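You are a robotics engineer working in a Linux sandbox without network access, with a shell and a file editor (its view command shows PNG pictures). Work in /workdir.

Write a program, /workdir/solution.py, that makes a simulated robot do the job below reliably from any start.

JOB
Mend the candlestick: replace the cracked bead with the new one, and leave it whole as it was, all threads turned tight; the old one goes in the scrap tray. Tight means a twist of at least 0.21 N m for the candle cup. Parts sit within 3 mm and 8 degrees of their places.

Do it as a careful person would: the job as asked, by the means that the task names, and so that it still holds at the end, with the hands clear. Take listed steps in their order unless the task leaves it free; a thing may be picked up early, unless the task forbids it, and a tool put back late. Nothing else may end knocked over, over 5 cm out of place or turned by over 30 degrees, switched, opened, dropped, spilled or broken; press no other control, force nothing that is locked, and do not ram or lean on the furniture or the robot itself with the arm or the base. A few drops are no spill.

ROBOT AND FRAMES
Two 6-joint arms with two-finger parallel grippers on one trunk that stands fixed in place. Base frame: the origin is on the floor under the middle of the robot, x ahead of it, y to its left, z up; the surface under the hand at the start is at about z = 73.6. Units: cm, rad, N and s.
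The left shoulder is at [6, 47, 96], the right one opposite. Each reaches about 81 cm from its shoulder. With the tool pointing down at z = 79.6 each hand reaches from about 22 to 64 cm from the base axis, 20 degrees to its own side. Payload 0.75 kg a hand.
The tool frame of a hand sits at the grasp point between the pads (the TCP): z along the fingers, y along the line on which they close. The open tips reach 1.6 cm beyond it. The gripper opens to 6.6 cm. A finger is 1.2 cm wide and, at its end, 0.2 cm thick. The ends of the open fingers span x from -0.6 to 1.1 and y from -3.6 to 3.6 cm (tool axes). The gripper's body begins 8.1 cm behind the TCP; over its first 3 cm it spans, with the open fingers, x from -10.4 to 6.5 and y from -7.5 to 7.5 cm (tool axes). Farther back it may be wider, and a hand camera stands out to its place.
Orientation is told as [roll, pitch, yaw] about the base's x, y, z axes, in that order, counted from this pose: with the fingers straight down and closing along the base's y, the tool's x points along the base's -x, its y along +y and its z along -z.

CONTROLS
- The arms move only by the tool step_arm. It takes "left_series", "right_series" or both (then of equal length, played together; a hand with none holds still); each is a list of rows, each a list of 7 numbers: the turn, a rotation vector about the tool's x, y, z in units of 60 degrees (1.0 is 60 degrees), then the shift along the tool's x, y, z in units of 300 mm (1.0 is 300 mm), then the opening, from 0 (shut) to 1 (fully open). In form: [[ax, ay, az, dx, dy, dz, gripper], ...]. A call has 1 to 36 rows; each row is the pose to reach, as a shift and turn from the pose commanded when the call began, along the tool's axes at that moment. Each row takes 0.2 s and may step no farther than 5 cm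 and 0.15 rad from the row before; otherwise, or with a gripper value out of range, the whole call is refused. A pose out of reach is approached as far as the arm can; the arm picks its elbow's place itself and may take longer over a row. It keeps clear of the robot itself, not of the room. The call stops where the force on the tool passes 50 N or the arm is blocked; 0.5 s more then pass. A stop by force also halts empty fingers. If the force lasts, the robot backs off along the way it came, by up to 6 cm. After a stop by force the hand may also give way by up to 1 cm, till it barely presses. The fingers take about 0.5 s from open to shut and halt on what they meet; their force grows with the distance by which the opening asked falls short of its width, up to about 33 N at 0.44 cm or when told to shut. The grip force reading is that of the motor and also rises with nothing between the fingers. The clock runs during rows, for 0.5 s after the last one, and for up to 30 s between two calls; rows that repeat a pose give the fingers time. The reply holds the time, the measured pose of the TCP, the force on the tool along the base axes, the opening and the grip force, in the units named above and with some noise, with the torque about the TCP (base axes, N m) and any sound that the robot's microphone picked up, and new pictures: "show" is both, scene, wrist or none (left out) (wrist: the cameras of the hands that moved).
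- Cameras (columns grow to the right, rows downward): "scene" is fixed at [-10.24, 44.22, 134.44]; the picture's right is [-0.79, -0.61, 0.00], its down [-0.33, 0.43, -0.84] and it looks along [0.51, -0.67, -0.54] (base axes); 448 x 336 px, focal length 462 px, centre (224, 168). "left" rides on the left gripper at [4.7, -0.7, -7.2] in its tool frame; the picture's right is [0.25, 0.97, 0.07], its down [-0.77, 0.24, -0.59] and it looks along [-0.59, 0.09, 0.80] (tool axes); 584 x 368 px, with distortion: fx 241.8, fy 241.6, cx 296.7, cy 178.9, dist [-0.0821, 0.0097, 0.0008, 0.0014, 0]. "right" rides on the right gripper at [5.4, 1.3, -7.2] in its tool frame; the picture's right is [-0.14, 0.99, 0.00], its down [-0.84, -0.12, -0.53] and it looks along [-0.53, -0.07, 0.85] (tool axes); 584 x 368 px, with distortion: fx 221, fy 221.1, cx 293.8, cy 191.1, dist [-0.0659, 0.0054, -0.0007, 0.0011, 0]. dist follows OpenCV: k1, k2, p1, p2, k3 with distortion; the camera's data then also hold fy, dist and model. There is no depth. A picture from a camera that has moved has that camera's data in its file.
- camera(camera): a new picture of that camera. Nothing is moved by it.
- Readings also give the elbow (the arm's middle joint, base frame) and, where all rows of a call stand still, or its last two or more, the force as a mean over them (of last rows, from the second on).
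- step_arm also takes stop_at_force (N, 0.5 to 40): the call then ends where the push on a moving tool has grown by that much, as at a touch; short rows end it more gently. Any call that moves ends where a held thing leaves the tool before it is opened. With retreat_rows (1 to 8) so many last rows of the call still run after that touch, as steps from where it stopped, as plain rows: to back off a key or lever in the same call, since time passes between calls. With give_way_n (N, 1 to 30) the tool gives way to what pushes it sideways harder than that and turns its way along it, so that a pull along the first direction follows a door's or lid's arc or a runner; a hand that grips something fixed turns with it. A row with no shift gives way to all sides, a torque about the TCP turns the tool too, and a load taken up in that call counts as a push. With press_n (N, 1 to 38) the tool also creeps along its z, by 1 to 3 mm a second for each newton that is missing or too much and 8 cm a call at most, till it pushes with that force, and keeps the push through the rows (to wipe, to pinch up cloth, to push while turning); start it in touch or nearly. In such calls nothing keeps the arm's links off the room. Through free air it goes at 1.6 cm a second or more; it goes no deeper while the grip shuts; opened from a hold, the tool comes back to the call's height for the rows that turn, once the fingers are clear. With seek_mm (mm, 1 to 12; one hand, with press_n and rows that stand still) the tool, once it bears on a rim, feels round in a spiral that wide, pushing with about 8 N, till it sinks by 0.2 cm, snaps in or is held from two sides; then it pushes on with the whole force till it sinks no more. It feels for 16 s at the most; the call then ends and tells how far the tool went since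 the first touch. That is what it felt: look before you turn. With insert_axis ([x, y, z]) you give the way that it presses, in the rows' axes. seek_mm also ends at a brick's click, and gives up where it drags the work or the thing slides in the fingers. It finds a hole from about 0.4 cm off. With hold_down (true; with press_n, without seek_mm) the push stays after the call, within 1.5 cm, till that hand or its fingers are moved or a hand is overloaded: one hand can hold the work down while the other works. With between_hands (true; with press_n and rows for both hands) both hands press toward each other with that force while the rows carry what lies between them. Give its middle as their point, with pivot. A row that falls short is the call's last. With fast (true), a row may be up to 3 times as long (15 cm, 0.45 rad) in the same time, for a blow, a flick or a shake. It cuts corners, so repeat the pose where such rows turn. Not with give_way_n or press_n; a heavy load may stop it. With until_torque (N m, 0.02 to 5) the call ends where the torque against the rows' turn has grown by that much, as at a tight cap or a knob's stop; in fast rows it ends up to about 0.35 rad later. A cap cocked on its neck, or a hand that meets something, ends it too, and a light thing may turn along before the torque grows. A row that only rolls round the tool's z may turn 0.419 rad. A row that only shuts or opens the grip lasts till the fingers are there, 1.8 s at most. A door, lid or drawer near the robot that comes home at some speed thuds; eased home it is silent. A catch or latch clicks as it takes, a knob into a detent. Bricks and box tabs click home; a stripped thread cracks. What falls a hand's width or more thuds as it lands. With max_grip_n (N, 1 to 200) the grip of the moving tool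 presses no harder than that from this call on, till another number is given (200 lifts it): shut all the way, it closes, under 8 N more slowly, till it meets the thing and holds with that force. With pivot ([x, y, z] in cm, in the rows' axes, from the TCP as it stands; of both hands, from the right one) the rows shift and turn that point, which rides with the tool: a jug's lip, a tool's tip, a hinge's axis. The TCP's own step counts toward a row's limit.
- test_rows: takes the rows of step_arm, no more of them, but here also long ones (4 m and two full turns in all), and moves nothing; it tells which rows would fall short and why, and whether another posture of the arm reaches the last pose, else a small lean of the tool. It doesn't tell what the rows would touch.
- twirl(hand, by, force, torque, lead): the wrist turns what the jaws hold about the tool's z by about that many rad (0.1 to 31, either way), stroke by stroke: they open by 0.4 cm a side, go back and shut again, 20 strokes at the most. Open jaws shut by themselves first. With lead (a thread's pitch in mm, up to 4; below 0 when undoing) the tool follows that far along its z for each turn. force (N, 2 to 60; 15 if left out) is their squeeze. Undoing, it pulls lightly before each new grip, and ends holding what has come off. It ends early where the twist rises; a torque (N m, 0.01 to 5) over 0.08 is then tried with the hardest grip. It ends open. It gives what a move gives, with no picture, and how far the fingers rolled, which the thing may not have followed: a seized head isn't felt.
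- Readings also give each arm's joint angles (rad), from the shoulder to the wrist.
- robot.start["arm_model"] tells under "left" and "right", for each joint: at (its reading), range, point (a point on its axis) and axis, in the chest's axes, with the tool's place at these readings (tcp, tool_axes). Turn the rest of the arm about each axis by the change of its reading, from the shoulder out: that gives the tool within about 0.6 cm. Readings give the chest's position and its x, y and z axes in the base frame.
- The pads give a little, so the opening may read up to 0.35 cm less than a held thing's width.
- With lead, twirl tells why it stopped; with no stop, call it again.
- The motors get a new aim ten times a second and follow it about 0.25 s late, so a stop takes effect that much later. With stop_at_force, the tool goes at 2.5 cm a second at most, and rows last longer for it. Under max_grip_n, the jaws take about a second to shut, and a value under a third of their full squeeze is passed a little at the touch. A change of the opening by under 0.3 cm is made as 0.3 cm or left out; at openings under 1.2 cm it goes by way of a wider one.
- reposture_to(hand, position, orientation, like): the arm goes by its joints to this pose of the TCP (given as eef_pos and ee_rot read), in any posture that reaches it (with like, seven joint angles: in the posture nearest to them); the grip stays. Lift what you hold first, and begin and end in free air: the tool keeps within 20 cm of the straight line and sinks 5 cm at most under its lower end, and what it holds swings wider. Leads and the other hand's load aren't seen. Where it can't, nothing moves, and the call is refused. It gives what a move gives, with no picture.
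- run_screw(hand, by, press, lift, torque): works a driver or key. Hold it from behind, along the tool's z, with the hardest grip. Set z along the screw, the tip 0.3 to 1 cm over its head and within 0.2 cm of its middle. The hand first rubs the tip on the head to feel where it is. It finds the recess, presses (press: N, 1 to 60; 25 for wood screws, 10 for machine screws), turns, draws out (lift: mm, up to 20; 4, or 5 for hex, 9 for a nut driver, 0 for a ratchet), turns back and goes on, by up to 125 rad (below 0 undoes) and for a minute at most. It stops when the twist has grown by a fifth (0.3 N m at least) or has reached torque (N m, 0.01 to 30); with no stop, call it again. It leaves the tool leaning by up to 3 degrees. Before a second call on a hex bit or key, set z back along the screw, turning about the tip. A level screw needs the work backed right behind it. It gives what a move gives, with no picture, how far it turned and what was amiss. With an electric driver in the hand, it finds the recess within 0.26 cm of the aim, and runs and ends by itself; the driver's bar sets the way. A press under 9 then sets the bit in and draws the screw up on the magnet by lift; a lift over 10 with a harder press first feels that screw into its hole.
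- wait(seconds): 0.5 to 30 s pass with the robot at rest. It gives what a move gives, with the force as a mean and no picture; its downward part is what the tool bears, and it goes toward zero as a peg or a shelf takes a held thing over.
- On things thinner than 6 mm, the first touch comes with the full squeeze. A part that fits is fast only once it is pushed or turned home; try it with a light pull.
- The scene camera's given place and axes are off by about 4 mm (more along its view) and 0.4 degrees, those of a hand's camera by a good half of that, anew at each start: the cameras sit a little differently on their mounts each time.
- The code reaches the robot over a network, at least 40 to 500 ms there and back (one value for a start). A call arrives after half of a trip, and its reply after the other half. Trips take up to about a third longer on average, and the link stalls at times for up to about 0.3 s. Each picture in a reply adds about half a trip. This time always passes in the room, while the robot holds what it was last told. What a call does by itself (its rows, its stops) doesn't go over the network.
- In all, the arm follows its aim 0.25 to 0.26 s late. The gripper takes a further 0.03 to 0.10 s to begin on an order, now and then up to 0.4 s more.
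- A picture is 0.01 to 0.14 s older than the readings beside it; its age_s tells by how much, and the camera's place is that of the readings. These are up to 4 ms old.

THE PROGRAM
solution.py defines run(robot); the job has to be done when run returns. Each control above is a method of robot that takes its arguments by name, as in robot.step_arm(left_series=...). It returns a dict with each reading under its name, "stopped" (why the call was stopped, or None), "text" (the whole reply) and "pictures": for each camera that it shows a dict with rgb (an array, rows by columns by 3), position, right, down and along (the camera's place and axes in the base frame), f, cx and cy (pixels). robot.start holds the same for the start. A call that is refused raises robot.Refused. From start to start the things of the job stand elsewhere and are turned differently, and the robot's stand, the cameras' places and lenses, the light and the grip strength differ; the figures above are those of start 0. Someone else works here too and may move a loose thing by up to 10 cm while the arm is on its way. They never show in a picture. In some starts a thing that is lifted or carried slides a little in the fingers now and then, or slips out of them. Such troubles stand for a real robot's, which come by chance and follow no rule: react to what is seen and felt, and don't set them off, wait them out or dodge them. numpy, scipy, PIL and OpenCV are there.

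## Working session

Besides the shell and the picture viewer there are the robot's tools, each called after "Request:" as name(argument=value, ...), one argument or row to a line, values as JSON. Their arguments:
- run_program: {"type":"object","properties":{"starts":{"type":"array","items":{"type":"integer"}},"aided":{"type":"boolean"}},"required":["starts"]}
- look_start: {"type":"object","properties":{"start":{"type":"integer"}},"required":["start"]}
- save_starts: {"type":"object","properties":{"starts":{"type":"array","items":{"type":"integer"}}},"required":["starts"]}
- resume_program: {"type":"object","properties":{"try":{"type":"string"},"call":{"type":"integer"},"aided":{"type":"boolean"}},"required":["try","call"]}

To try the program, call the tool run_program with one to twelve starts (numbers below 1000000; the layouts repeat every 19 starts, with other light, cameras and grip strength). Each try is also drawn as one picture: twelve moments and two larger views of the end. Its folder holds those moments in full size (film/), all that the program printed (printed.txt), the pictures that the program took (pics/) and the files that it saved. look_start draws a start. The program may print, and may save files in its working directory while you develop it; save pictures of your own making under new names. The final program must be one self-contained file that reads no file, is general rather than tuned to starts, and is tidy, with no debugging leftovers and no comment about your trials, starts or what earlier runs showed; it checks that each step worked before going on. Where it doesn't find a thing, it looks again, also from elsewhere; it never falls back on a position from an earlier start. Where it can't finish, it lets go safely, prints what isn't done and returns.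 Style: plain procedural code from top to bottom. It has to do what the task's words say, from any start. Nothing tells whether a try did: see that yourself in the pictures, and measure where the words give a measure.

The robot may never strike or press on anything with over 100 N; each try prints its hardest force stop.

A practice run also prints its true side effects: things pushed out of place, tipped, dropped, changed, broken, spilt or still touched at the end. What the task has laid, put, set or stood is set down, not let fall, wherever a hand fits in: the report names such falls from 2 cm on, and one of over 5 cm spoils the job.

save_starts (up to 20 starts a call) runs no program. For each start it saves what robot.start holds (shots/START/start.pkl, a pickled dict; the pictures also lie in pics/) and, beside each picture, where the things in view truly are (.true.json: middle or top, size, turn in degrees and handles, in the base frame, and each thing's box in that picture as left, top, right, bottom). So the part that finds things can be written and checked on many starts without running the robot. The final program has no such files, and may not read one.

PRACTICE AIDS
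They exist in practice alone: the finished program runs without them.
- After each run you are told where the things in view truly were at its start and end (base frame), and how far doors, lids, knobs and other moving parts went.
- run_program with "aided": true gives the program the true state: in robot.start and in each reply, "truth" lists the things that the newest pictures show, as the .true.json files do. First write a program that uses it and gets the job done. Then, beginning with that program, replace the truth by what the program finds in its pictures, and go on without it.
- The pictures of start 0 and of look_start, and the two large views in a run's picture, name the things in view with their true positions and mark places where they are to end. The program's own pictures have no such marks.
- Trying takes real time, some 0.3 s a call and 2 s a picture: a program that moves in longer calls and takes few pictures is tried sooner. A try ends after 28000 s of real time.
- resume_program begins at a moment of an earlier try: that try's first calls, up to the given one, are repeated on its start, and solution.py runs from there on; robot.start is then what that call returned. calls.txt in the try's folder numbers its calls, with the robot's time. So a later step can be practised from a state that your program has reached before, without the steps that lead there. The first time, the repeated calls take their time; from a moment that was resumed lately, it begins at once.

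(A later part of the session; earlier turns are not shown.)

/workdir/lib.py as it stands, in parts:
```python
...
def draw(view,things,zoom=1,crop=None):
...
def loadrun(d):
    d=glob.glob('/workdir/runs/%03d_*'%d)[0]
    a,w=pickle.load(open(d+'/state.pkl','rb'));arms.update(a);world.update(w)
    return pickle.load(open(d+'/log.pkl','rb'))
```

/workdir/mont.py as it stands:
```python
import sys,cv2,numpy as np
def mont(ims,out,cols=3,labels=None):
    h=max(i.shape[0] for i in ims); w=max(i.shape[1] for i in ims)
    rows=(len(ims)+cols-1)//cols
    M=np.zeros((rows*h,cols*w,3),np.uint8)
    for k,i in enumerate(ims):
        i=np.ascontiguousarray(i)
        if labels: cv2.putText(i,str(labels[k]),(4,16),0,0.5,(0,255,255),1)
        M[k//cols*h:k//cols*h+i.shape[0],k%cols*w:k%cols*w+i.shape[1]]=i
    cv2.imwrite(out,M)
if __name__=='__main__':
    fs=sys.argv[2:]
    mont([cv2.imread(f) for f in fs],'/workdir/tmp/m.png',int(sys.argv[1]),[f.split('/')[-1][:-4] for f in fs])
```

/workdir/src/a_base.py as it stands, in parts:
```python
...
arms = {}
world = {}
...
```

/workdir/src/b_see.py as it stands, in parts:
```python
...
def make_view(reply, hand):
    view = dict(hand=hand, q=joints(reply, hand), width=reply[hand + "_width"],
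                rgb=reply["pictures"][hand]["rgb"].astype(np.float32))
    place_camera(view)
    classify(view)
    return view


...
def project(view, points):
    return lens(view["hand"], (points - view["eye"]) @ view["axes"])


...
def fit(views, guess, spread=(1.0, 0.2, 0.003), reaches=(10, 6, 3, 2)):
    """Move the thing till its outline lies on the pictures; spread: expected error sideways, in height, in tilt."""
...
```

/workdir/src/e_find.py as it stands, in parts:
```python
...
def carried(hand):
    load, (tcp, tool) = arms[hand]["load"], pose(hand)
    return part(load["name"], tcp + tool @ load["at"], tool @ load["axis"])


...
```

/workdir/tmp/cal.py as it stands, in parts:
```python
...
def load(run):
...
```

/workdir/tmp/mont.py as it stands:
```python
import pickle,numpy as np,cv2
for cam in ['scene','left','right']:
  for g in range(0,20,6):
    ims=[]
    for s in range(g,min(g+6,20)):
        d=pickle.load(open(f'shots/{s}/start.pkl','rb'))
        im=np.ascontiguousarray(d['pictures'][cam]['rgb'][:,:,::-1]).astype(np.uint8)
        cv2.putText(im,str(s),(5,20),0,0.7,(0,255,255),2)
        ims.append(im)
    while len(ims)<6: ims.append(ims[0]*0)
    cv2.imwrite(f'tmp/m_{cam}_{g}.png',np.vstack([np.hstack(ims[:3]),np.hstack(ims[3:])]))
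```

```bash
cd /workdir && cat src/e_find.py src/f_plan.py exp/log.py lib.py build.sh
```

```text
# ---------------------------------------------------------------- finding things

def look(hand):
    """A new view; what the hand carries is measured in it, then masked out."""
    view, load = make_view(hold_still(hand, 1, show="wrist"), hand), arms[hand]["load"]
    if not load:
        return view
    found = fit([view], carried(hand), (0.2, 0.3, 0.003), (10, 5, 3, 2))
    if found["match"] > 0.35:
        seen = (found["at"] - view["tcp"]) @ view["tool"]
        slid = seen - load.setdefault("seen", seen)
        if norm(np.cross(slid, unit(seen - arms[hand]["eye"]))) > 0.06 or norm(slid) > 0.4:
            load.update(at=load["at"] + slid, seen=seen)
    return without(view, found)


def carried(hand):
    load, (tcp, tool) = arms[hand]["load"], pose(hand)
    return part(load["name"], tcp + tool @ load["at"], tool @ load["axis"])


def views_of(point, back=4.0):
    """Views of the place where a thing was last seen, then of the whole bench."""
    hands = [hand for hand in HANDS if arms[hand]["load"]] or sorted(HANDS, key=lambda hand: distance(hand, point))
    for spin in (0, 60, -60):
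        yield look_at(hands[0], point, spin, back)
    yield from sweep(hands)


def set_stack(count):
    world["stick"] = body(STACKS[count], world["stick"]["at"])
    world["height"] = 22.5 if count == 3 else 19.5


def see_stick(view):
    """Measure the candlestick again where it is thought to stand."""
    stick = world["stick"]
    found = fit([view], body(stick["parts"], np.r_[stick["at"][:2], world["bench"]]))
    require(found["match"] > 0.4, "the candlestick isn't where it stood")
    world["stick"] = found
    return found["at"]


def find_stick():
    """Find the candlestick anew and tell how many of the upper three parts are on its rod."""
    for view in views_of(world["stick"]["at"], 11):
        for count in (3, 2, 1, 0):
            found = spot_candlestick(view, STACKS[count], (3.0, 0.4, 0.003))
            if found and found["matches"][2 + count] > 0.45:
                world["stick"] = found
                set_stack(count)
                return count
    raise RuntimeError("the candlestick isn't to be seen standing")


def spot_tray(views):
    """Fit the rim of the red tray; tells whether the views show all of it."""
    red = cv2.morphologyEx((chart(views, "red", 2.2) > 0.6).astype(np.uint8), cv2.MORPH_OPEN, np.ones((3, 3)))
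    count, labels = cv2.connectedComponents(red)
    for cells in sorted((GRID[labels == label] for label in range(1, count)), key=len, reverse=True):
        box = cv2.minAreaRect(cells.astype(np.float32))
        if 6.4 < min(box[1]) < 10 and 8.2 < max(box[1]) < 12.5 and len(cells) * 0.16 > 0.75 * np.prod(box[1]):
            corners = np.c_[cv2.boxPoints(box), np.full(4, world["bench"] + 2.7)]
            world["rim"] = np.linspace(corners, np.roll(corners, 1, 0), 8, endpoint=False).reshape(-1, 3)
            return True
    return False


def find_tray():
    last = world["rim"].mean(0) if len(world["rim"]) else world["stick"]["at"]
    require(any(spot_tray([view]) for view in views_of(last)), "the scrap tray isn't to be seen")
    return world["rim"].mean(0)


def inside(polygon, point):
    """How far the point lies inside the polygon, seen from above."""
    if not len(polygon):
        return -np.inf
    return cv2.pointPolygonTest(polygon[..., :2].astype(np.float32), (float(point[0]), float(point[1])), True)


def in_tray(point):
    return inside(world["rim"][:4], point) > 0


def resting(name, point):
    """Where the middle of the part is when it stands at this place."""
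    return np.r_[point[:2], world["bench"] + 0.5 * in_tray(point) + size(name, "half")]


def spot_part(name, views):
    """Note where a loose part lies, if the views show it."""
    views = [without(view, world["stick"], int(name != "cup")) for view in views]
    others = [thing for other, thing in world["loose"].items() if other != name]
    best = dict(match=0.3)
    for view in views:
        for pixel in blobs(view, SHAPES[PARTS[name]["shapes"][0]][0], 60)[:4]:
            place = on_level(view, pixel, world["bench"] + size(name, "half"))
            if inside(world["board"], place) > -25 and all(norm(place - thing["at"]) > 2 for thing in others):
                found = fit(views, part(name, resting(name, place)), (1.0, 0.5, 0.003), (8, 4, 2))
                if found["match"] > best["match"] and abs(found["at"][2] - place[2]) < 2:
                    best = found
    if "at" in best:
        world["loose"][name] = best
    return "at" in best


def fit_attitude(name, views, place):
    """Fit the part upright, and also tipped over in every direction."""
    upright = fit(views, part(name, place), (1.0, 1.0, 0.003))
    axes = [*CIRCLE[::6], -UP] if name == "cup" else [*CIRCLE[:36:9], *unit(CIRCLE[::12] + UP)]
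    fits = [fit(views, part(name, place, axis), (1.0, 1.0, 0.3), (10, 6, 4, 3, 2, 2)) for axis in axes]
    tipped = max(fits, key=lambda thing: thing["closeness"])
    level = tipped["axis"][2] if name == "cup" else abs(tipped["axis"][2])
    return tipped if level < 0.95 and tipped["closeness"] > upright["closeness"] + 0.08 else upright


def find_part(name):
    """Find a loose part, and see from three sides how it lies."""
    for view in views_of(world["loose"].get(name, world["stick"])["at"]):
        if spot_part(name, [view]):
            place = world["loose"][name]["at"]
            height = 11 if norm((place - world["stick"]["at"])[:2]) > 12 else None
            views = [without(look_at(nearer(place), place, spin, 2, height), world["stick"], 1) for spin in (-80, 80)]
            views.append(without(view, world["stick"], 1))
            found = fit_attitude(name, views, place)
            if found["match"] > 0.5:
                world["loose"][name] = found
                return found
    raise RuntimeError(f"the {name} isn't to be seen")


# ---------------------------------------------------------------- choosing grips

def obstacles(name, centre):
    """Balls (x, y, z, radius) that stand for everything but the part itself and the rod that it is on."""
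    stick = world["stick"]
    balls = [np.r_[thing["at"], 2.2] for other, thing in world["loose"].items() if other != name]
    balls += [np.r_[point, 0.1] for point in world["rim"]]
    balls += [np.r_[stick["at"] + 4.0 * point, 0.9] for point in CIRCLE[::4]]
    if norm((centre - stick["at"])[:2]) > 1:
        balls += [np.r_[stick["at"] + height * UP, 0.4] for height in np.linspace(3, ROD_TOP, 12)]
        balls += [np.r_[stick["at"] + height * UP, 2.0] for _, height in stick["parts"]]
    return np.array(balls)


def strain(hand, centre, tool, balls):
    """How awkward it is to hold a part here with these tool axes: reach, room for the hand, and lean."""
    arm, tcp = arms[hand], centre - tool @ HOLD
    wrist = tcp - arm["hand"] * tool[:, 2]
    span, side = wrist - arm["points"][1], np.cross(UP, outward(hand, wrist))
    stretch = norm(span) / arm["length"]
    if stretch > 0.982 or np.cross(turn(side * np.arccos(stretch)) @ unit(span), tool[:, 2]) @ side < 0.3:
        return np.inf
    x, y, z = ((balls[:, :3] - tcp) @ tool).T
    back, spread = np.minimum(1.6 - z, 9), 2.6 if in_tray(centre) else 3.6
    fingers = np.max([np.abs(y) - spread - 0.42 * back, np.abs(x - 0.25) - 0.6 - 0.3 * back, -back], axis=0)
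    housing = np.max([np.abs(y) - 7.5, np.abs(x + 1.7) - 8.7, z + 7], axis=0)
    gap = np.min(np.minimum(fingers, housing) - balls[:, 3])
    cost = 10 * max(1.5 - gap, 0) ** 2 + 80 * max(stretch - 0.93, 0) + 6 * abs(tool[2, 0])
    for corner in tcp + np.array([[x, y, -8.1] for x in (-10.4, 6.5) for y in (-6, 6)]) @ tool.T:
        height = corner[2] - world["bench"]
        cost += 10 * max(2.5 - height, 0) + 0.15 * max(11 - height, 0) * np.clip(-inside(world["board"], corner), 0, 5)
    return cost


def grips(hand, name, centres, spins, leans):
    """(cost, tool axes) of the level pinches with which the hand can hold the part at all these places."""
    balls = obstacles(name, centres[0])
    tools = [(abs(spin) / 200, stance(hand, centres[0], spin, lean)) for spin in spins for lean in leans]
    costs = [(extra + max(strain(hand, centre, tool, balls) for centre in centres), tool) for extra, tool in tools]
    return [(cost, tool) for cost, tool in costs if cost < 25]


def plan(hand, name, axis, starts, ends, care):
    """(cost, hand, tool axes to pick, tool axes to put down); care is the cost of each degree that the part ends tilted."""
    spins = pick_spins = range(-150, 151, 30)
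    if abs(axis[2]) < 0.96:
        out = outward(hand, starts[0])
        along = np.degrees(np.arctan2(np.cross(axis, out)[2], axis @ out))
        pick_spins = [spin for spin in (along - 180, along, along + 180) if abs(spin) < 160]
    leans, best = range(-30, 41, 10), (np.inf, hand, None, None)
    puts = grips(hand, name, ends, spins, leans)
    for pick_cost, pick in grips(hand, name, starts, pick_spins, leans):
        for put_cost, put in puts:
            upright = put[2] @ (axis @ pick)
            cost = pick_cost + put_cost + care * np.degrees(np.arccos(min(upright if name == "cup" else abs(upright), 1)))
            if cost < best[0]:
                best = cost, hand, pick, put
    return best


def on_rod(name):
    """The part's middle on its seat, and lifted clear of the rod."""
    at = world["stick"]["at"]
    return [at + size(name, "seat") * UP, at + (world["scale"] * ROD_TOP + size(name, "half") + 1) * UP]


def free_spot(name, hand):
    """A free place on the felt for the part, within reach of this hand and of the one that works on the rod."""
    cells, stick = world["room"], world["stick"]["at"]
    away = norm(cells - stick[:2])
    cost = 0.1 * away + 2 * np.maximum(13 - away, 0) + 0.5 * np.maximum(distance(hand, cells) - 57, 0)
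    reach = distance(nearer(stick), cells)
    cost += 0.05 * np.abs(reach - 42) + np.maximum(reach - 55, 0)
    for other, thing in world["loose"].items():
        cost += (other != name) * np.maximum(9 - norm(cells - thing["at"][:2]), 0) ** 2
    for point in world["rim"]:
        cost += np.maximum(6 - norm(cells - point[:2]), 0) ** 2
    return resting(name, cells[cost.argmin()])




import pickle,copy,time,sys,inspect,zlib
np.set_printoptions(precision=2,suppress=True,linewidth=200)
class Rec:
    def __init__(s,r): s.r=r;s.start=r.start;s.Refused=r.Refused;s.log=[dict(r.start,call='start')];s.states={}
    def __getattr__(s,n):
        def f(**k):
            fr=sys._getframe(1);st=[]
            while fr and fr.f_code.co_name not in('run',): 
                if fr.f_code.co_name!='wrapped':st.append(fr.f_code.co_name)
                fr=fr.f_back
            s.states[len(s.log)-1]=state()
            o=getattr(s.r,n)(**k);s.log.append(dict(o,call=n,args=k,stack=st[::-1]))
            extra=[l for l in o['text'].split('\n') if not l.startswith(('left_','right_','clock','chest','right joints','left joints','stops so far'))]
            if extra:note('   !',*extra)
            return o
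        return f
def state(): return ({h:dict(a,load=a['load'] and dict(a['load'])) for h,a in arms.items()},{k:(dict(v) if k=='loose' else v) for k,v in world.items() if k not in('robot','reply')})
NOTES=[]
def note(*a): NOTES.append(' '.join(map(str,(len(world['robot'].log)-1,*a))))
def tru(*names):
    return ' '.join(f"{t['name'].split()[-2][:4]}{t['centre']}t{t['tilt']}" for t in world['reply'].get('truth',[]) if any(n in t['name'] for n in names) and 'tilt' in t)
def short(v):
    if isinstance(v,dict) and 'at' in v: return f"<{v['at']} {v['axis'] if v['axis'][2]<.99 else ''} m{v.get('match',0):.2f}>"
    if isinstance(v,np.ndarray) and v.shape==(3,3): return f"R(az{np.degrees(np.arctan2(-v[1,0],-v[0,0])):.0f},lean{-np.degrees(np.arcsin(v[2,0])):.0f})"
    if isinstance(v,(tuple,list)): return '('+','.join(map(short,v))+')'
    if isinstance(v,dict): return '{}'
    if isinstance(v,float): return '%.2f'%v
    return str(v)
def trace(name,args=True):
    f=globals()[name]
    def wrapped(*a,**k):
        try: r=f(*a,**k)
        except RuntimeError as e: note(name,'FAILED',e);raise
        note(name,short(a) if args else '','->',short(r));return r
    globals()[name]=wrapped
for n in 'find_stick find_tray find_part plan lower pick_up set_down lift_off thread twist take_off scrap put_on screw_down'.split():
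    if n in globals():trace(n)
for n in 'calibrate survey'.split(): trace(n,False)
_run=run
def run(robot):
    robot=Rec(robot);world['robot']=robot;t=time.time()
    try: (trial if 'trial' in globals() else _run)(robot)
    finally:
        robot.states[len(robot.log)-1]=state()
        pickle.dump(robot.log,open('log.pkl','wb'));pickle.dump(robot.states,open('states.pkl','wb'));open('notes.txt','w').write('\n'.join(NOTES)+'\n');print('real',round(time.time()-t),'cpu',round(time.process_time()))
import glob,pickle,time,sys
exec(''.join(open(f).read() for f in sorted(glob.glob('/workdir/src/[a-y]_*.py'))))
from mont import mont
np.set_printoptions(precision=2,suppress=True,linewidth=200)
def draw(view,things,zoom=1,crop=None):
    im=np.ascontiguousarray(view['rgb'][:,:,::-1]).astype(np.uint8)
    im=cv2.resize(im,None,fx=zoom,fy=zoom,interpolation=cv2.INTER_CUBIC);P=[]
    for t in things:
        if t is None: continue
        pts,n,k=outline(view,t);px=project(view,t['at']+world['scale']*pts);P+=list(px)
        for u in px: cv2.circle(im,tuple(((u+.5)*zoom).astype(int)),0 if zoom<3 else 1,(0,255,0),-1)
        if zoom>1:
            for u in find_edges(view,t,3)['pixels']: cv2.circle(im,tuple(((u+.5)*zoom).astype(int)),0 if zoom<3 else 1,(255,0,255),-1)
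    if crop and P:
        c=((np.min(P,0)+np.max(P,0))/2*zoom).astype(int);x=int(np.clip(c[0]-crop[0]//2,0,im.shape[1]-crop[0]));y=int(np.clip(c[1]-crop[1]//2,0,im.shape[0]-crop[1]))
        im=im[y:y+crop[1],x:x+crop[0]]
    return im
def loadrun(d):
    d=glob.glob('/workdir/runs/%03d_*'%d)[0]
    a,w=pickle.load(open(d+'/state.pkl','rb'));arms.update(a);world.update(w)
    return pickle.load(open(d+'/log.pkl','rb'))
#!/bin/bash
cd /workdir; cat src/[a-y]_*.py "$@" > solution.py; python3 -m py_compile solution.py
```

```bash
cd /workdir && python3 - <<'E'
import re
s=open('lib.py').read()
s=s[:s.index('def loadrun')]+'''def loadrun(d,start=None,call=None):
    d=glob.glob('/workdir/runs/%03d_%s'%(d,'*' if start is None else 'start%d'%start))[0]
    S=pickle.load(open(d+'/states.pkl','rb'));L=pickle.load(open(d+'/log.pkl','rb'))
    global STATES,LOG
    STATES,LOG=S,L
    at(call if call is not None else max(S))
    return L
def at(call):
    a,w=STATES[call];arms.update({h:dict(v) for h,v in a.items()});world.update(w);world['reply']=LOG[call]
def view_at(call):
    at(call);h=[k for k in LOG[call]['pictures'] if k!='scene'][0]
    return make_view(LOG[call],h)
def pics(a=0,b=None): return [i for i,r in enumerate(LOG) if r.get('pictures') and i>=a and (b is None or i<=b)]
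'''
open('lib.py','w').write(s)
E
cat > tmp/t.py <<'E'
from lib import *
import lib
L=loadrun(13,1)
for i in range(36,len(L)):
    r=L[i];print(i,r['stack'][1:],np.array(r['left_joint angles']),lib.STATES[i][0]['left']['aim'],r['stopped'])
print(arms['left']['limits'],arms['left']['offset'])
E
PYTHONPATH=. python3 tmp/t.py; head -20 runs/013_start1/notes.txt; cat runs/013_start1/printed.txt | head -30
```

```text
23 calibrate  -> (0.84,0.93,0.92,0.87,0.98,0.89,0.97,0.98,0.94,0.98)
23 survey  -> None
25 find_stick () -> 3
Trying to unscrew the cup: row 1 steps farther than a row can; nothing moved.
Trying to unscrew the cup: row 1 steps farther than a row can; nothing moved.
Trying to unscrew the cup: row 1 steps farther than a row can; nothing moved.
Trying to unscrew the cup: row 1 steps farther than a row can; nothing moved.
Trying to unscrew the cup: row 1 steps farther than a row can; nothing moved.
Trying to unscrew the cup: row 1 steps farther than a row can; nothing moved.
real 60 cpu 4
Traceback (most recent call last):
  File "solution.py", line 1210, in run
    try: (trial if 'trial' in globals() else _run)(robot)
         ~~~~~~~~~~~~~~~~~~~~~~~~~~~~~~~~~~~~~~~~~^^^^^^^
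  File "solution.py", line 1165, in run
    park(hand)
    ~~~~^^^^^^
  File "solution.py", line 508, in park
    cross_to(hand, place, stance(hand, place))
    ~~~~~~~~^^^^^^^^^^^^^^^^^^^^^^^^^^^^^^^^^^
  File "solution.py", line 499, in cross_to
    move(hand, np.r_[at[:2], level], axes, 1.5)
    ~~~~^^^^^^^^^^^^^^^^^^^^^^^^^^^^^^^^^^^^^^^
  File "solution.py", line 469, in move
    send(hand, aims + aims[-1:])
    ~~~~^^^^^^^^^^^^^^^^^^^^^^^^
  File "solution.py", line 431, in send
    play(hand, rows, batch[-1], **options)
  File "/workdir/tmp/t.py", line 1, in <module>
    from lib import *
  File "/workdir/lib.py", line 2, in <module>
    exec(''.join(open(f).read() for f in sorted(glob.glob('/workdir/src/[a-y]_*.py'))))
    ~~~~^^^^^^^^^^^^^^^^^^^^^^^^^^^^^^^^^^^^^^^^^^^^^^^^^^^^^^^^^^^^^^^^^^^^^^^^^^^^^^^
  File "<string>", line 2, in <module>
ModuleNotFoundError: No module named 'cv2'
```

```bash
cd /workdir && echo $PYTHONPATH; python3 < tmp/t.py
```

```text
36 ['grip_cup', 'look', 'hold_still', 'play'] [ 0.81  0.54  0.    1.33 -0.07  1.26  2.63] [ 0.81  0.54  1.33 -0.07  1.26 -2.61] None
[[-3.05  3.05]
 [-1.82  1.22]
 [ 0.03  3.11]
 [-3.05  3.05]
 [-1.83  2.2 ]
 [-3.05  3.05]] [-0.02 -0.    0.    0.07  0.01 -0.  ]
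```

```bash
cd /workdir && cat > tmp/t.py <<'E'
from lib import *
import lib
for s in (1,6,16):
  L=loadrun(13,s)
  print(len(L))
  for i in range(30,len(L)):
    r=L[i];print(i,r['stack'][1:],np.array(r['left_joint angles']),lib.STATES[i][0]['left']['aim'],r['stopped'])
E
python3 < tmp/t.py; tail -12 runs/013_start1/calls.txt | cut -c1-300
```

```text
37
30 ['reach_for_rod', 'move', 'send', 'play'] [ 0.82  0.54  0.    1.31 -0.07  1.28  0.01] [ 0.81  0.54  1.32 -0.07  1.28  0.01] None
31 ['reach_for_rod', 'look', 'hold_still', 'play'] [ 0.82  0.54  0.    1.31 -0.07  1.28  0.01] [ 0.81  0.54  1.32 -0.07  1.28  0.01] None
32 ['reach_for_rod', 'settle', 'move', 'send', 'play'] [ 0.82  0.54  0.    1.32 -0.07  1.26  0.01] [ 0.81  0.54  1.33 -0.07  1.26  0.01] None
33 ['grip_cup', 'move', 'send', 'play'] [ 0.82  0.54  0.    1.32 -0.07  1.26  0.01] [ 0.81  0.54  1.33 -0.07  1.26  0.01] None
34 ['grip_cup', 'set_grip', 'hold_still', 'play'] [ 0.82  0.54  0.    1.33 -0.07  1.26  0.01] [ 0.81  0.54  1.33 -0.07  1.26  0.01] None
35 ['grip_cup', 'roll', 'play'] [ 0.81  0.54  0.    1.33 -0.07  1.26  2.62] [ 0.81  0.54  1.33 -0.07  1.26 -2.61] None
36 ['grip_cup', 'look', 'hold_still', 'play'] [ 0.81  0.54  0.    1.33 -0.07  1.26  2.63] [ 0.81  0.54  1.33 -0.07  1.26 -2.61] None
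40
30 ['reach_for_rod', 'move', 'send', 'play'] [ 0.78  0.86  0.    0.76 -0.03  1.47 -0.01] [ 0.78  0.84  0.78 -0.03  1.46 -0.02] None
31 ['reach_for_rod', 'look', 'hold_still', 'play'] [ 0.78  0.86  0.    0.76 -0.03  1.47 -0.01] [ 0.78  0.84  0.78 -0.03  1.46 -0.02] None
32 ['reach_for_rod', 'settle', 'move', 'send', 'play'] [ 0.78  0.86  0.    0.79 -0.03  1.44 -0.01] [ 0.78  0.82  0.82 -0.03  1.42 -0.02] None
33 ['reach_for_rod', 'settle', 'move', 'send', 'play'] [ 0.78  0.85  0.    0.81 -0.03  1.43 -0.01] [ 0.78  0.81  0.82 -0.03  1.42 -0.02] None
34 ['reach_for_rod', 'settle', 'move', 'send', 'play'] [ 0.78  0.84  0.    0.78 -0.03  1.46 -0.01] [ 0.78  0.81  0.79 -0.03  1.45 -0.02] None
35 ['reach_for_rod', 'settle', 'move', 'send', 'play'] [ 0.78  0.85  0.    0.8  -0.03  1.44 -0.01] [ 0.78  0.81  0.82 -0.03  1.43 -0.02] None
36 ['grip_cup', 'move', 'send', 'play'] [ 0.78  0.85  0.    0.8  -0.03  1.44 -0.01] [ 0.78  0.81  0.82 -0.03  1.43 -0.02] None
37 ['grip_cup', 'set_grip', 'hold_still', 'play'] [ 0.78  0.85  0.    0.81 -0.03  1.44 -0.01] [ 0.78  0.81  0.82 -0.03  1.43 -0.02] None
38 ['grip_cup', 'roll', 'play'] [ 0.78  0.85  0.    0.81 -0.03  1.43  2.58] [ 0.78  0.81  0.82 -0.03  1.43 -2.63] None
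39 ['grip_cup', 'look', 'hold_still', 'play'] [ 0.78  0.85  0.    0.81 -0.03  1.43  2.59] [ 0.78  0.81  0.82 -0.03  1.43 -2.63] None
37
30 ['reach_for_rod', 'move', 'send', 'play'] [0.98 0.74 0.   0.98 0.   1.43 0.01] [0.98 0.75 1.   0.   1.42 0.01] None
31 ['reach_for_rod', 'look', 'hold_still', 'play'] [0.98 0.74 0.   0.98 0.   1.43 0.01] [0.98 0.75 1.   0.   1.42 0.01] None
32 ['reach_for_rod', 'settle', 'move', 'send', 'play'] [0.98 0.74 0.   1.   0.   1.4  0.01] [0.98 0.75 1.02 0.   1.39 0.01] None
33 ['grip_cup', 'move', 'send', 'play'] [0.98 0.74 0.   1.01 0.   1.4  0.01] [0.98 0.75 1.02 0.   1.39 0.01] None
34 ['grip_cup', 'set_grip', 'hold_still', 'play'] [0.98 0.74 0.   1.01 0.   1.4  0.01] [0.98 0.75 1.02 0.   1.39 0.01] None
35 ['grip_cup', 'roll', 'play'] [0.98 0.75 0.   1.02 0.   1.39 2.62] [ 0.98  0.75  1.02  0.    1.39 -2.61] None
36 ['grip_cup', 'look', 'hold_still', 'play'] [0.98 0.75 0.   1.02 0.   1.39 2.62] [ 0.98  0.75  1.02  0.    1.39 -2.61] None
25 84.0 s step_arm
26 86.6 s step_arm
27 87.7 s step_arm
28 90.2 s step_arm
29 91.3 s step_arm
30 94.5 s step_arm
31 95.6 s step_arm
32 97.3 s step_arm
33 98.8 s step_arm
34 100.9 s step_arm
35 103.3 s step_arm
36 104.4 s step_arm
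```

```bash
cd /workdir && for s in 2 3 4; do echo == $s; cut -c1-220 runs/013_start$s/notes.txt | head -60; cat runs/013_start$s/printed.txt | head -12; done
```

```text
== 2
23 calibrate  -> (0.92,0.87,0.97,0.91,0.86,0.88,0.85,0.93,0.97,0.91)
23 survey  -> None
25 find_stick () -> 3
110 lift_off (right,cup) -> None
118 lower (right,[ 24.8  -12.    76.48],R(az92,lean-1)) -> 0.09
121 set_down (right,[ 24.8  -12.    76.48],R(az92,lean-1)) -> None
121 take_off (cup) -> None
124 find_stick () -> 2
142 lift_off (right,blue bead) -> None
149 lower (right,[ 40.8  -18.    75.88],R(az40,lean0)) -> 0.01
152 set_down (right,[ 40.8  -18.    75.88],R(az40,lean0)) -> None
152 take_off (blue bead) -> None
184 find_tray FAILED the scrap tray isn't to be seen
184 scrap FAILED the scrap tray isn't to be seen
216 find_tray FAILED the scrap tray isn't to be seen
216 scrap FAILED the scrap tray isn't to be seen
248 find_tray FAILED the scrap tray isn't to be seen
248 scrap FAILED the scrap tray isn't to be seen
280 find_tray FAILED the scrap tray isn't to be seen
280 scrap FAILED the scrap tray isn't to be seen
312 find_tray FAILED the scrap tray isn't to be seen
312 scrap FAILED the scrap tray isn't to be seen
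344 find_tray FAILED the scrap tray isn't to be seen
344 scrap FAILED the scrap tray isn't to be seen
Trying to put the cracked bead in the tray: the scrap tray isn't to be seen.
Trying to put the cracked bead in the tray: the scrap tray isn't to be seen.
Trying to put the cracked bead in the tray: the scrap tray isn't to be seen.
Trying to put the cracked bead in the tray: the scrap tray isn't to be seen.
Trying to put the cracked bead in the tray: the scrap tray isn't to be seen.
Trying to put the cracked bead in the tray: the scrap tray isn't to be seen.
Not done: put the cracked bead in the tray, thread the new bead, thread the blue bead, put the cup on, tighten the cup.
real 611 cpu 11
== 3
23 calibrate  -> (0.97,0.94,0.92,0.97,0.97,0.94,0.98,0.96,0.90,0.90)
23 survey  -> None
25 find_stick () -> 3
106 lift_off (right,cup) -> None
114 lower (right,[ 42.   -25.2   76.13],R(az31,lean-0)) -> 0.10
117 set_down (right,[ 42.   -25.2   76.13],R(az31,lean-0)) -> None
117 take_off (cup) -> None
120 find_stick () -> 2
138 lift_off (right,blue bead) -> None
145 lower (right,[ 33.2  -24.4   75.57],R(az130,lean0)) -> 0.08
148 set_down (right,[ 33.2  -24.4   75.57],R(az130,lean0)) -> None
148 take_off (blue bead) -> None
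151 find_tray () -> [51.6  -6.83 76.97]
153 find_stick () -> 1
153 plan (left,cracked bead,[0. 0. 1.],([ 38.79 -12.61  81.97],[ 38.79 -12.61  89.52]),([51.6  -6.83 76.26]),0.05) -> (26.76,left,R(az-61,lean40),R(az-50,lean40))
153 plan (right,cracked bead,[0. 0. 1.],([ 38.79 -12.61  81.97],[ 38.79 -12.61  89.52]),([51.6  -6.83 76.26]),0.05) -> (11.97,right,R(az46,lean-0),R(az101,lean10))
175 lift_off (right,cracked bead) -> None
186 find_tray () -> [51.41 -6.89 76.97]
193 lower (right,[51.6  -6.83 76.26],R(az101,lean10)) -> 0.05
207 find_part (cracked bead) -> <[51.89 -6.58 76.15]  m0.77>
207 scrap (cracked bead) -> None
210 find_stick () -> 0
220 find_part (new bead) -> <[34.93  4.21 75.72]  m0.94>
220 plan (right,new bead,[ 0. -0.  1.],([34.93  4.21 75.72]),([ 38.76 -12.66  81.92],[ 38.76 -12.66  89.47]),5) -> (2.27,right,R(az91,lean10),R(az46,lean10))
235 pick_up (right,new bead,R(az91,lean10)) -> None
256 lower (right,[ 38.76 -12.63  82.16],R(az46,lean11)) -> -0.07
256 thread (right,R(az46,lean10)) -> None
261 find_stick () -> 1
261 put_on (new bead) -> None
263 find_stick () -> 1
272 find_part (blue bead) -> <[ 33.29 -24.54  75.51]  m0.95>
272 plan (right,blue bead,[-0. -0.  1.],([ 33.29 -24.54  75.51]),([ 38.84 -12.66  84.83],[ 38.84 -12.66  89.4 ]),5) -> (1.40,right,R(az129,lean-0),R(az46,lean-0))
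289 pick_up (right,blue bead,R(az129,lean-0)) -> None
304 lower (right,[ 38.71 -12.55  85.05],R(az46,lean-0)) -> 0.00
304 thread (right,R(az46,lean-0)) -> None
310 find_stick () -> 2
310 put_on (blue bead) -> None
312 find_stick () -> 2
321 find_part (cup) -> <[ 42.22 -25.45  76.3 ] [-0.07 -0.15 -0.99] m0.52>
321 plan (right,cup,[-0.07 -0.15 -0.99],([ 42.22 -25.45  76.3 ]),([ 38.83 -12.62  87.96],[ 38.83 -12.62  89.94]),5) -> (523.60,right,R(az-89,lean-30),R(az106,lean40))
321 plan (left,cup,[-0.07 -0.15 -0.99],([ 42.22 -25.45  76.3 ]),([30.8  -2.4  76.13]),0.50) -> (inf,left,None,None)
321 plan (right,cup,[-0.07 -0.15 -0.99],([ 42.22 -25.45  76.3 ]),([ 42.4  -25.2   76.13]),0.50) -> (68.60,right,R(az-119,lean-20),R(az-179,lean40))
325 pick_up FAILED the cup isn't where it lay
325 put_on FAILED the cup isn't where it lay
328 find_stick () -> 2
337 find_part (cup) -> <[ 42.14 -25.46  76.4 ] [-0.16 -0.15 -0.98] m0.56>
337 plan (right,cup,[-0.16 -0.15 -0.98],([ 42.14 -25.46  76.4 ]),([ 38.76 -12.69  87.93],[ 38.76 -12.69  89.9 ]),5) -> (523.08,right,R(az-89,lean-30),R(az106,lean40))
337 plan (left,cup,[-0.16 -0.15 -0.98],([ 42.14 -25.46  76.4 ]),([30.8  -2.4  76.13]),0.50) -> (inf,left,None,None)
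337 plan (right,cup,[-0.16 -0.15 -0.98],([ 42.14 -25.46  76.4 ]),([ 42.4  -25.2   76.13]),0.50) -> (66.61,right,R(az-179,lean-20),R(az-179,lean40))
352 pick_up (right,cup,R(az-179,lean-20)) -> None
360 lower (right,[ 42.4  -25.2   76.13],R(az-179,lean40)) -> 0.15
363 set_down (right,[ 42.4  -25.2   76.13],R(az-179,lean40)) -> None
374 find_part (cup) -> <[ 43.86 -24.97  75.52] [1.   0.04 0.02] m0.69>
374 plan (right,cup,[1.   0.04 0.02],([ 43.86 -24.97  75.52]),([ 38.76 -12.69  87.93],[ 38.76 -12.69  89.9 ]),5) -> (106.73,right,R(az-178,lean40),R(az106,lean-30))
374 plan (left,cup,[1.   0.04 0.02],([ 43.86 -24.97  75.52]),([30.8  -2.4  76.13]),0.50) -> (inf,left,None,None)
374 plan (right,cup,[1.   0.04 0.02],([ 43.86 -24.97  75.52]),([ 42.4  -25.2   76.13]),0.50) -> (27.30,right,R(az-178,lean40),R(az31,lean-20))
389 pick_up (right,cup,R(az-178,lean40)) -> None
398 lower (right,[ 42.4  -25.2   76.13],R(az31,lean-20)) -> 0.25
401 set_down (right,[ 42.4  -25.2   76.13],R(az31,lean-20)) -> None
411 find_part (cup) -> <[ 43.51 -24.99  76.36] [-0.07 -0.15 -0.99] m0.51>
Trying to put the cup on: the cup isn't where it lay.
Trying to put the cup on: the cup isn't where it lay.
Trying to put the cup on: the cup isn't where it lay.
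Trying to put the cup on: the cup isn't where it lay.
Trying to put the cup on: the cup isn't where it lay.
Trying to put the cup on: the cup isn't where it lay.
Not done: put the cup on, tighten the cup.
real 1208 cpu 30
== 4
23 calibrate  -> (0.98,0.92,0.99,0.93,0.93,0.93,0.97,0.96,0.98,0.94)
23 survey  -> None
25 find_stick () -> 3
46 find_stick () -> 3
53 find_stick () -> 3
73 find_stick () -> 3
163 lift_off (right,cup) -> None
170 lower (right,[ 36.   -14.    75.96],R(az-42,lean0)) -> -0.04
173 set_down (right,[ 36.   -14.    75.96],R(az-42,lean0)) -> None
173 take_off (cup) -> None
176 find_stick () -> 2
195 find_stick () -> 2
211 lift_off (right,blue bead) -> None
219 lower (right,[ 38.   -22.8   75.39],R(az7,lean-0)) -> -0.09
222 set_down (right,[ 38.   -22.8   75.39],R(az7,lean-0)) -> None
222 take_off (blue bead) -> None
225 find_tray () -> [ 48.76 -18.72  76.78]
227 find_stick () -> 1
242 find_stick () -> 1
242 plan (left,cracked bead,[0. 0. 1.],([41.23 -2.73 81.9 ],[41.23 -2.73 89.51]),([ 48.76 -18.72  76.08]),0.05) -> (inf,left,None,None)
242 plan (right,cracked bead,[0. 0. 1.],([41.23 -2.73 81.9 ],[41.23 -2.73 89.51]),([ 48.76 -18.72  76.08]),0.05) -> (2.11,right,R(az51,lean10),R(az123,lean-0))
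265 lift_off (right,cracked bead) -> None
276 find_tray () -> [ 48.35 -17.88  76.78]
282 lower (right,[ 48.76 -18.72  76.08],R(az123,lean-0)) -> -0.13
295 find_part (cracked bead) -> <[ 48.89 -18.72  75.86]  m0.86>
295 scrap (cracked bead) -> None
298 find_stick () -> 0
305 find_part (new bead) -> <[44.28  6.27 75.27]  m0.95>
305 plan (right,new bead,[ 0. -0.  1.],([44.28  6.27 75.27]),([41.08 -2.76 81.98],[41.08 -2.76 89.58]),5) -> (inf,right,None,None)
305 plan (left,new bead,[ 0. -0.  1.],([44.28  6.27 75.27]),([37.2   9.6  75.58]),0.50) -> (3.01,left,R(az-17,lean-0),R(az-20,lean-0))
305 plan (right,new bead,[ 0. -0.  1.],([44.28  6.27 75.27]),([53.6  -6.4  75.58]),0.50) -> (inf,right,None,None)
319 pick_up (left,new bead,R(az-17,lean-0)) -> None
326 lower (left,[37.2   9.6  75.58],R(az-20,lean-0)) -> 0.03
329 set_down (left,[37.2   9.6  75.58],R(az-20,lean-0)) -> None
339 find_part (new bead) -> <[37.01  9.6  75.46]  m0.91>
339 plan (right,new bead,[ 0. -0.  1.],([37.01  9.6  75.46]),([41.08 -2.76 81.98],[41.08 -2.76 89.58]),5) -> (11.22,right,R(az31,lean20),R(az52,lean20))
354 pick_up (right,new bead,R(az31,lean20)) -> None
373 lower (right,[41.32 -2.87 81.98],R(az52,lean21)) -> 0.06
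373 thread (right,R(az52,lean20)) -> None
378 find_stick () -> 1
378 put_on (new bead) -> None
380 find_stick () -> 1
389 find_part (blue bead) -> <[ 38.1  -22.79  75.21]  m0.93>
389 plan (right,blue bead,[-0. -0.  1.],([ 38.1  -22.79  75.21]),([41.22 -2.75 84.69],[41.22 -2.75 89.28]),5) -> (2.95,right,R(az-173,lean10),R(az51,lean10))
403 pick_up (right,blue bead,R(az-173,lean10)) -> None
420 lower (right,[41.15 -2.8  84.79],R(az52,lean10)) -> -0.22
420 thread (right,R(az51,lean10)) -> None
426 find_stick () -> 2
426 put_on (blue bead) -> None
428 find_stick () -> 2
434 find_part (cup) -> <[ 35.91 -14.05  77.01] [-0.06 -0.03 -1.  ] m0.79>
434 plan (right,cup,[-0.06 -0.03 -1.  ],([ 35.91 -14.05  77.01]),([41.2 -2.8 87.8],[41.2  -2.8  89.78]),5) -> (551.33,right,R(az-12,lean40),R(az171,lean-30))
434 plan (left,cup,[-0.06 -0.03 -1.  ],([ 35.91 -14.05  77.01]),([ 36.   -14.8   75.96]),0.50) -> (84.82,left,R(az146,lean-30),R(az-34,lean40))
434 plan (right,cup,[-0.06 -0.03 -1.  ],([ 35.91 -14.05  77.01]),([ 36.   -14.8   75.96]),0.50) -> (68.38,right,R(az-72,lean-30),R(az137,lean30))
437 pick_up FAILED the cup isn't where it lay
437 put_on FAILED the cup isn't where it lay
440 find_stick () -> 2
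446 find_part (cup) -> <[ 36.14 -13.86  77.95]  m0.74>
446 plan (right,cup,[0. 0. 1.],([ 36.14 -13.86  77.95]),([41.21 -2.79 87.84],[41.21 -2.79 89.82]),5) -> (2.39,right,R(az-12,lean10),R(az51,lean10))
449 pick_up FAILED the cup isn't where it lay
Trying to unscrew the cup: row 1 steps farther than a row can; nothing moved.
Trying to put the cup on: the cup isn't where it lay.
Trying to put the cup on: the cup isn't where it lay.
Trying to put the cup on: the cup isn't where it lay.
Trying to put the cup on: the cup isn't where it lay.
Trying to put the cup on: the cup isn't where it lay.
Trying to put the cup on: the cup isn't where it lay.
Not done: put the cup on, tighten the cup.
real 862 cpu 21
```

```bash
cd /workdir && cat > tmp/t.py <<'E'
from lib import *
import lib
ims=[]
for s,a,b in ((3,313,325),(4,429,437)):
  L=loadrun(13,s)
  for i in pics(a,b):
    v=view_at(i)
    t=[t for t in L[i]['truth'] if 'cup' in t['name']]
    print(s,i,t[0]['centre'] if t else None,arms[v['hand']]['hues'],arms[v['hand']]['white'])
    th=STATES_cup=lib.STATES[a][1]['loose']['cup']
    c=project(v,th['at']).astype(int)
    def cr(im): 
        im=cv2.copyMakeBorder(im,60,60,60,60,cv2.BORDER_CONSTANT)
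        return cv2.resize(im[c[1]+10:c[1]+110,c[0]+10:c[0]+110],None,fx=2.5,fy=2.5,interpolation=cv2.INTER_CUBIC)
    ims.append(np.vstack([cr(v['rgb'][:,:,::-1].astype(np.uint8)),cr((np.dstack([v['blue'],v['brass'],v['orange']])*255).astype(np.uint8))]))
cv2.imwrite('tmp/m.png',np.hstack(ims))
E
python3 < tmp/t.py
```

```text
3 314 [41.8, -25.4, 76.1] (np.float32(23.712276), np.float32(34.99528)) [1.05 1.05 0.9 ]
3 317 [41.8, -25.4, 76.1] (np.float32(23.712276), np.float32(34.99528)) [1.05 1.05 0.9 ]
3 321 [41.8, -25.4, 76.1] (np.float32(23.712276), np.float32(34.99528)) [1.05 1.05 0.9 ]
3 325 [41.8, -25.4, 76.1] (np.float32(23.712276), np.float32(34.99528)) [1.05 1.05 0.9 ]
4 430 [35.8, -13.8, 75.8] (np.float32(17.089554), np.float32(42.13395)) [1.08 1.   0.92]
4 432 [35.8, -13.8, 75.8] (np.float32(17.089554), np.float32(42.13395)) [1.08 1.   0.92]
4 434 [35.8, -13.8, 75.8] (np.float32(17.089554), np.float32(42.13395)) [1.08 1.   0.92]
4 437 [35.8, -13.8, 75.8] (np.float32(17.089554), np.float32(42.13395)) [1.08 1.   0.92]
```

View /workdir/tmp/m.png

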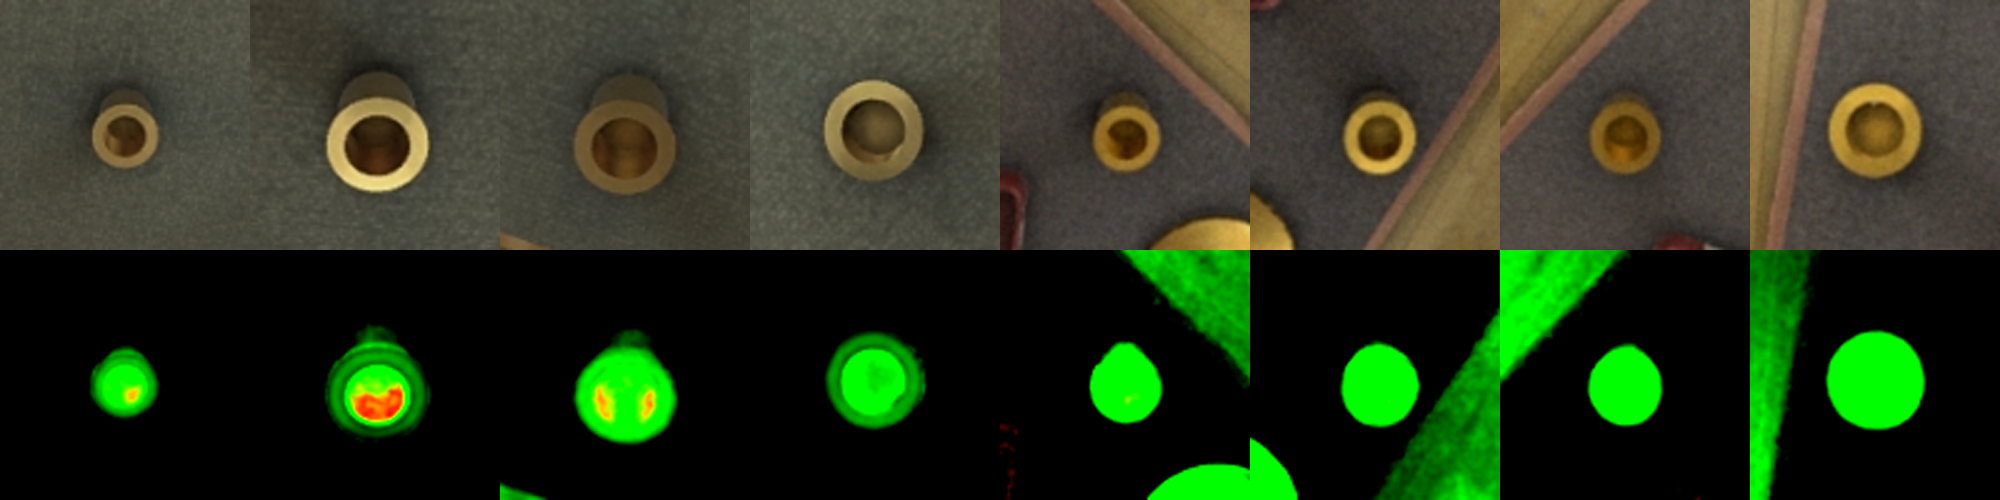

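```bash
cd /workdir && cat > tmp/t.py <<'E'
from lib import *
import lib
ims=[]
for s in (2,3,4,8,10):
  L=loadrun(13,s)
  P=[i for i in pics(1) if 'take_off' in L[i]['stack'] and ('lift_off' in L[i]['stack'] or 'set_down' in L[i]['stack'])]
  j=[i for i in P if 'set_down' in L[i]['stack']][0]
  row=[]
  for i in (P[0],P[3],j):
    v=view_at(i);h=v['hand']
    th=fit([v],carried(h),(0.2,0.3,0.003),(10,5,3,2)) if arms[h]['load'] else world['stick']
    print(s,i,th['match'],th['matches'],arms[h]['load'])
    row.append(cv2.resize(draw(v,[th],2)[200:700,300:900],None,fx=.66,fy=.66,interpolation=cv2.INTER_AREA))
  ims.append(np.vstack(row))
cv2.imwrite('tmp/m.png',np.hstack(ims))
E
python3 < tmp/t.py
```

```text
2 103 0.6885813148788927 [0.91 0.   0.43 0.73 0.91 0.86 0.12] None
2 108 0.3968253968253968 [0.93 0.  ] {'name': 'cup', 'at': array([-0.21,  0.  ,  0.39]), 'axis': array([ 0.02,  0.  , -1.  ]), 'seen': array([-0.2 ,  0.  ,  0.46])}
2 114 0.9047619047619048 [0.93 0.94] {'name': 'cup', 'at': array([-0.21,  0.  ,  0.39]), 'axis': array([ 0.02,  0.  , -1.  ]), 'seen': array([-0.2 ,  0.  ,  0.46])}
3 99 0.7617021276595745 [0.82 0.   0.   0.56 0.88 0.05 0.97] None
3 104 0.7454545454545455 [0.65 0.89] {'name': 'cup', 'at': array([-0.09,  0.  ,  0.6 ]), 'axis': array([ 0.01,  0.  , -1.  ]), 'seen': array([-0.16, -0.01,  0.66])}
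3 110 0.8727272727272727 [0.88 0.93] {'name': 'cup', 'at': array([-0.09,  0.  ,  0.6 ]), 'axis': array([ 0.01,  0.  , -1.  ]), 'seen': array([-0.16, -0.01,  0.66])}
4 156 0.8663793103448276 [0.91 0.   0.   0.63 0.85 0.65 0.97] None
4 161 0.711864406779661 [0.93 0.57] {'name': 'cup', 'at': array([-0.04, -0.  ,  0.75]), 'axis': array([-0.,  0., -1.]), 'seen': array([-0.07, -0.  ,  0.8 ])}
4 166 0.8947368421052632 [0.93 0.93] {'name': 'cup', 'at': array([-0.05, -0.  ,  1.13]), 'axis': array([-0.,  0., -1.]), 'seen': array([-0.08, -0.01,  1.18])}
8 132 0.800711743772242 [0.85 0.   0.   0.52 0.9  0.79 0.97] None
8 137 0.8813559322033898 [0.9  0.93] {'name': 'cup', 'at': array([-0.01,  0.  ,  0.71]), 'axis': array([-0., -0., -1.]), 'seen': array([-0.01,  0.  ,  0.7 ])}
8 142 0.9 [0.93 0.93] {'name': 'cup', 'at': array([-0.01,  0.  ,  0.71]), 'axis': array([-0., -0., -1.]), 'seen': array([-0.01,  0.  ,  0.7 ])}
10 110 0.8326848249027238 [0.93 0.   0.   0.55 0.78 0.94 0.92] None
10 115 0.8947368421052632 [0.93 0.93] {'name': 'cup', 'at': array([-0.  ,  0.  ,  0.68]), 'axis': array([-0., -0., -1.]), 'seen': array([-0.01,  0.01,  0.69])}
10 120 0.7142857142857143 [0.89 0.59] {'name': 'cup', 'at': array([-0.  ,  0.  ,  0.68]), 'axis': array([-0., -0., -1.]), 'seen': array([-0.01,  0.01,  0.69])}
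```

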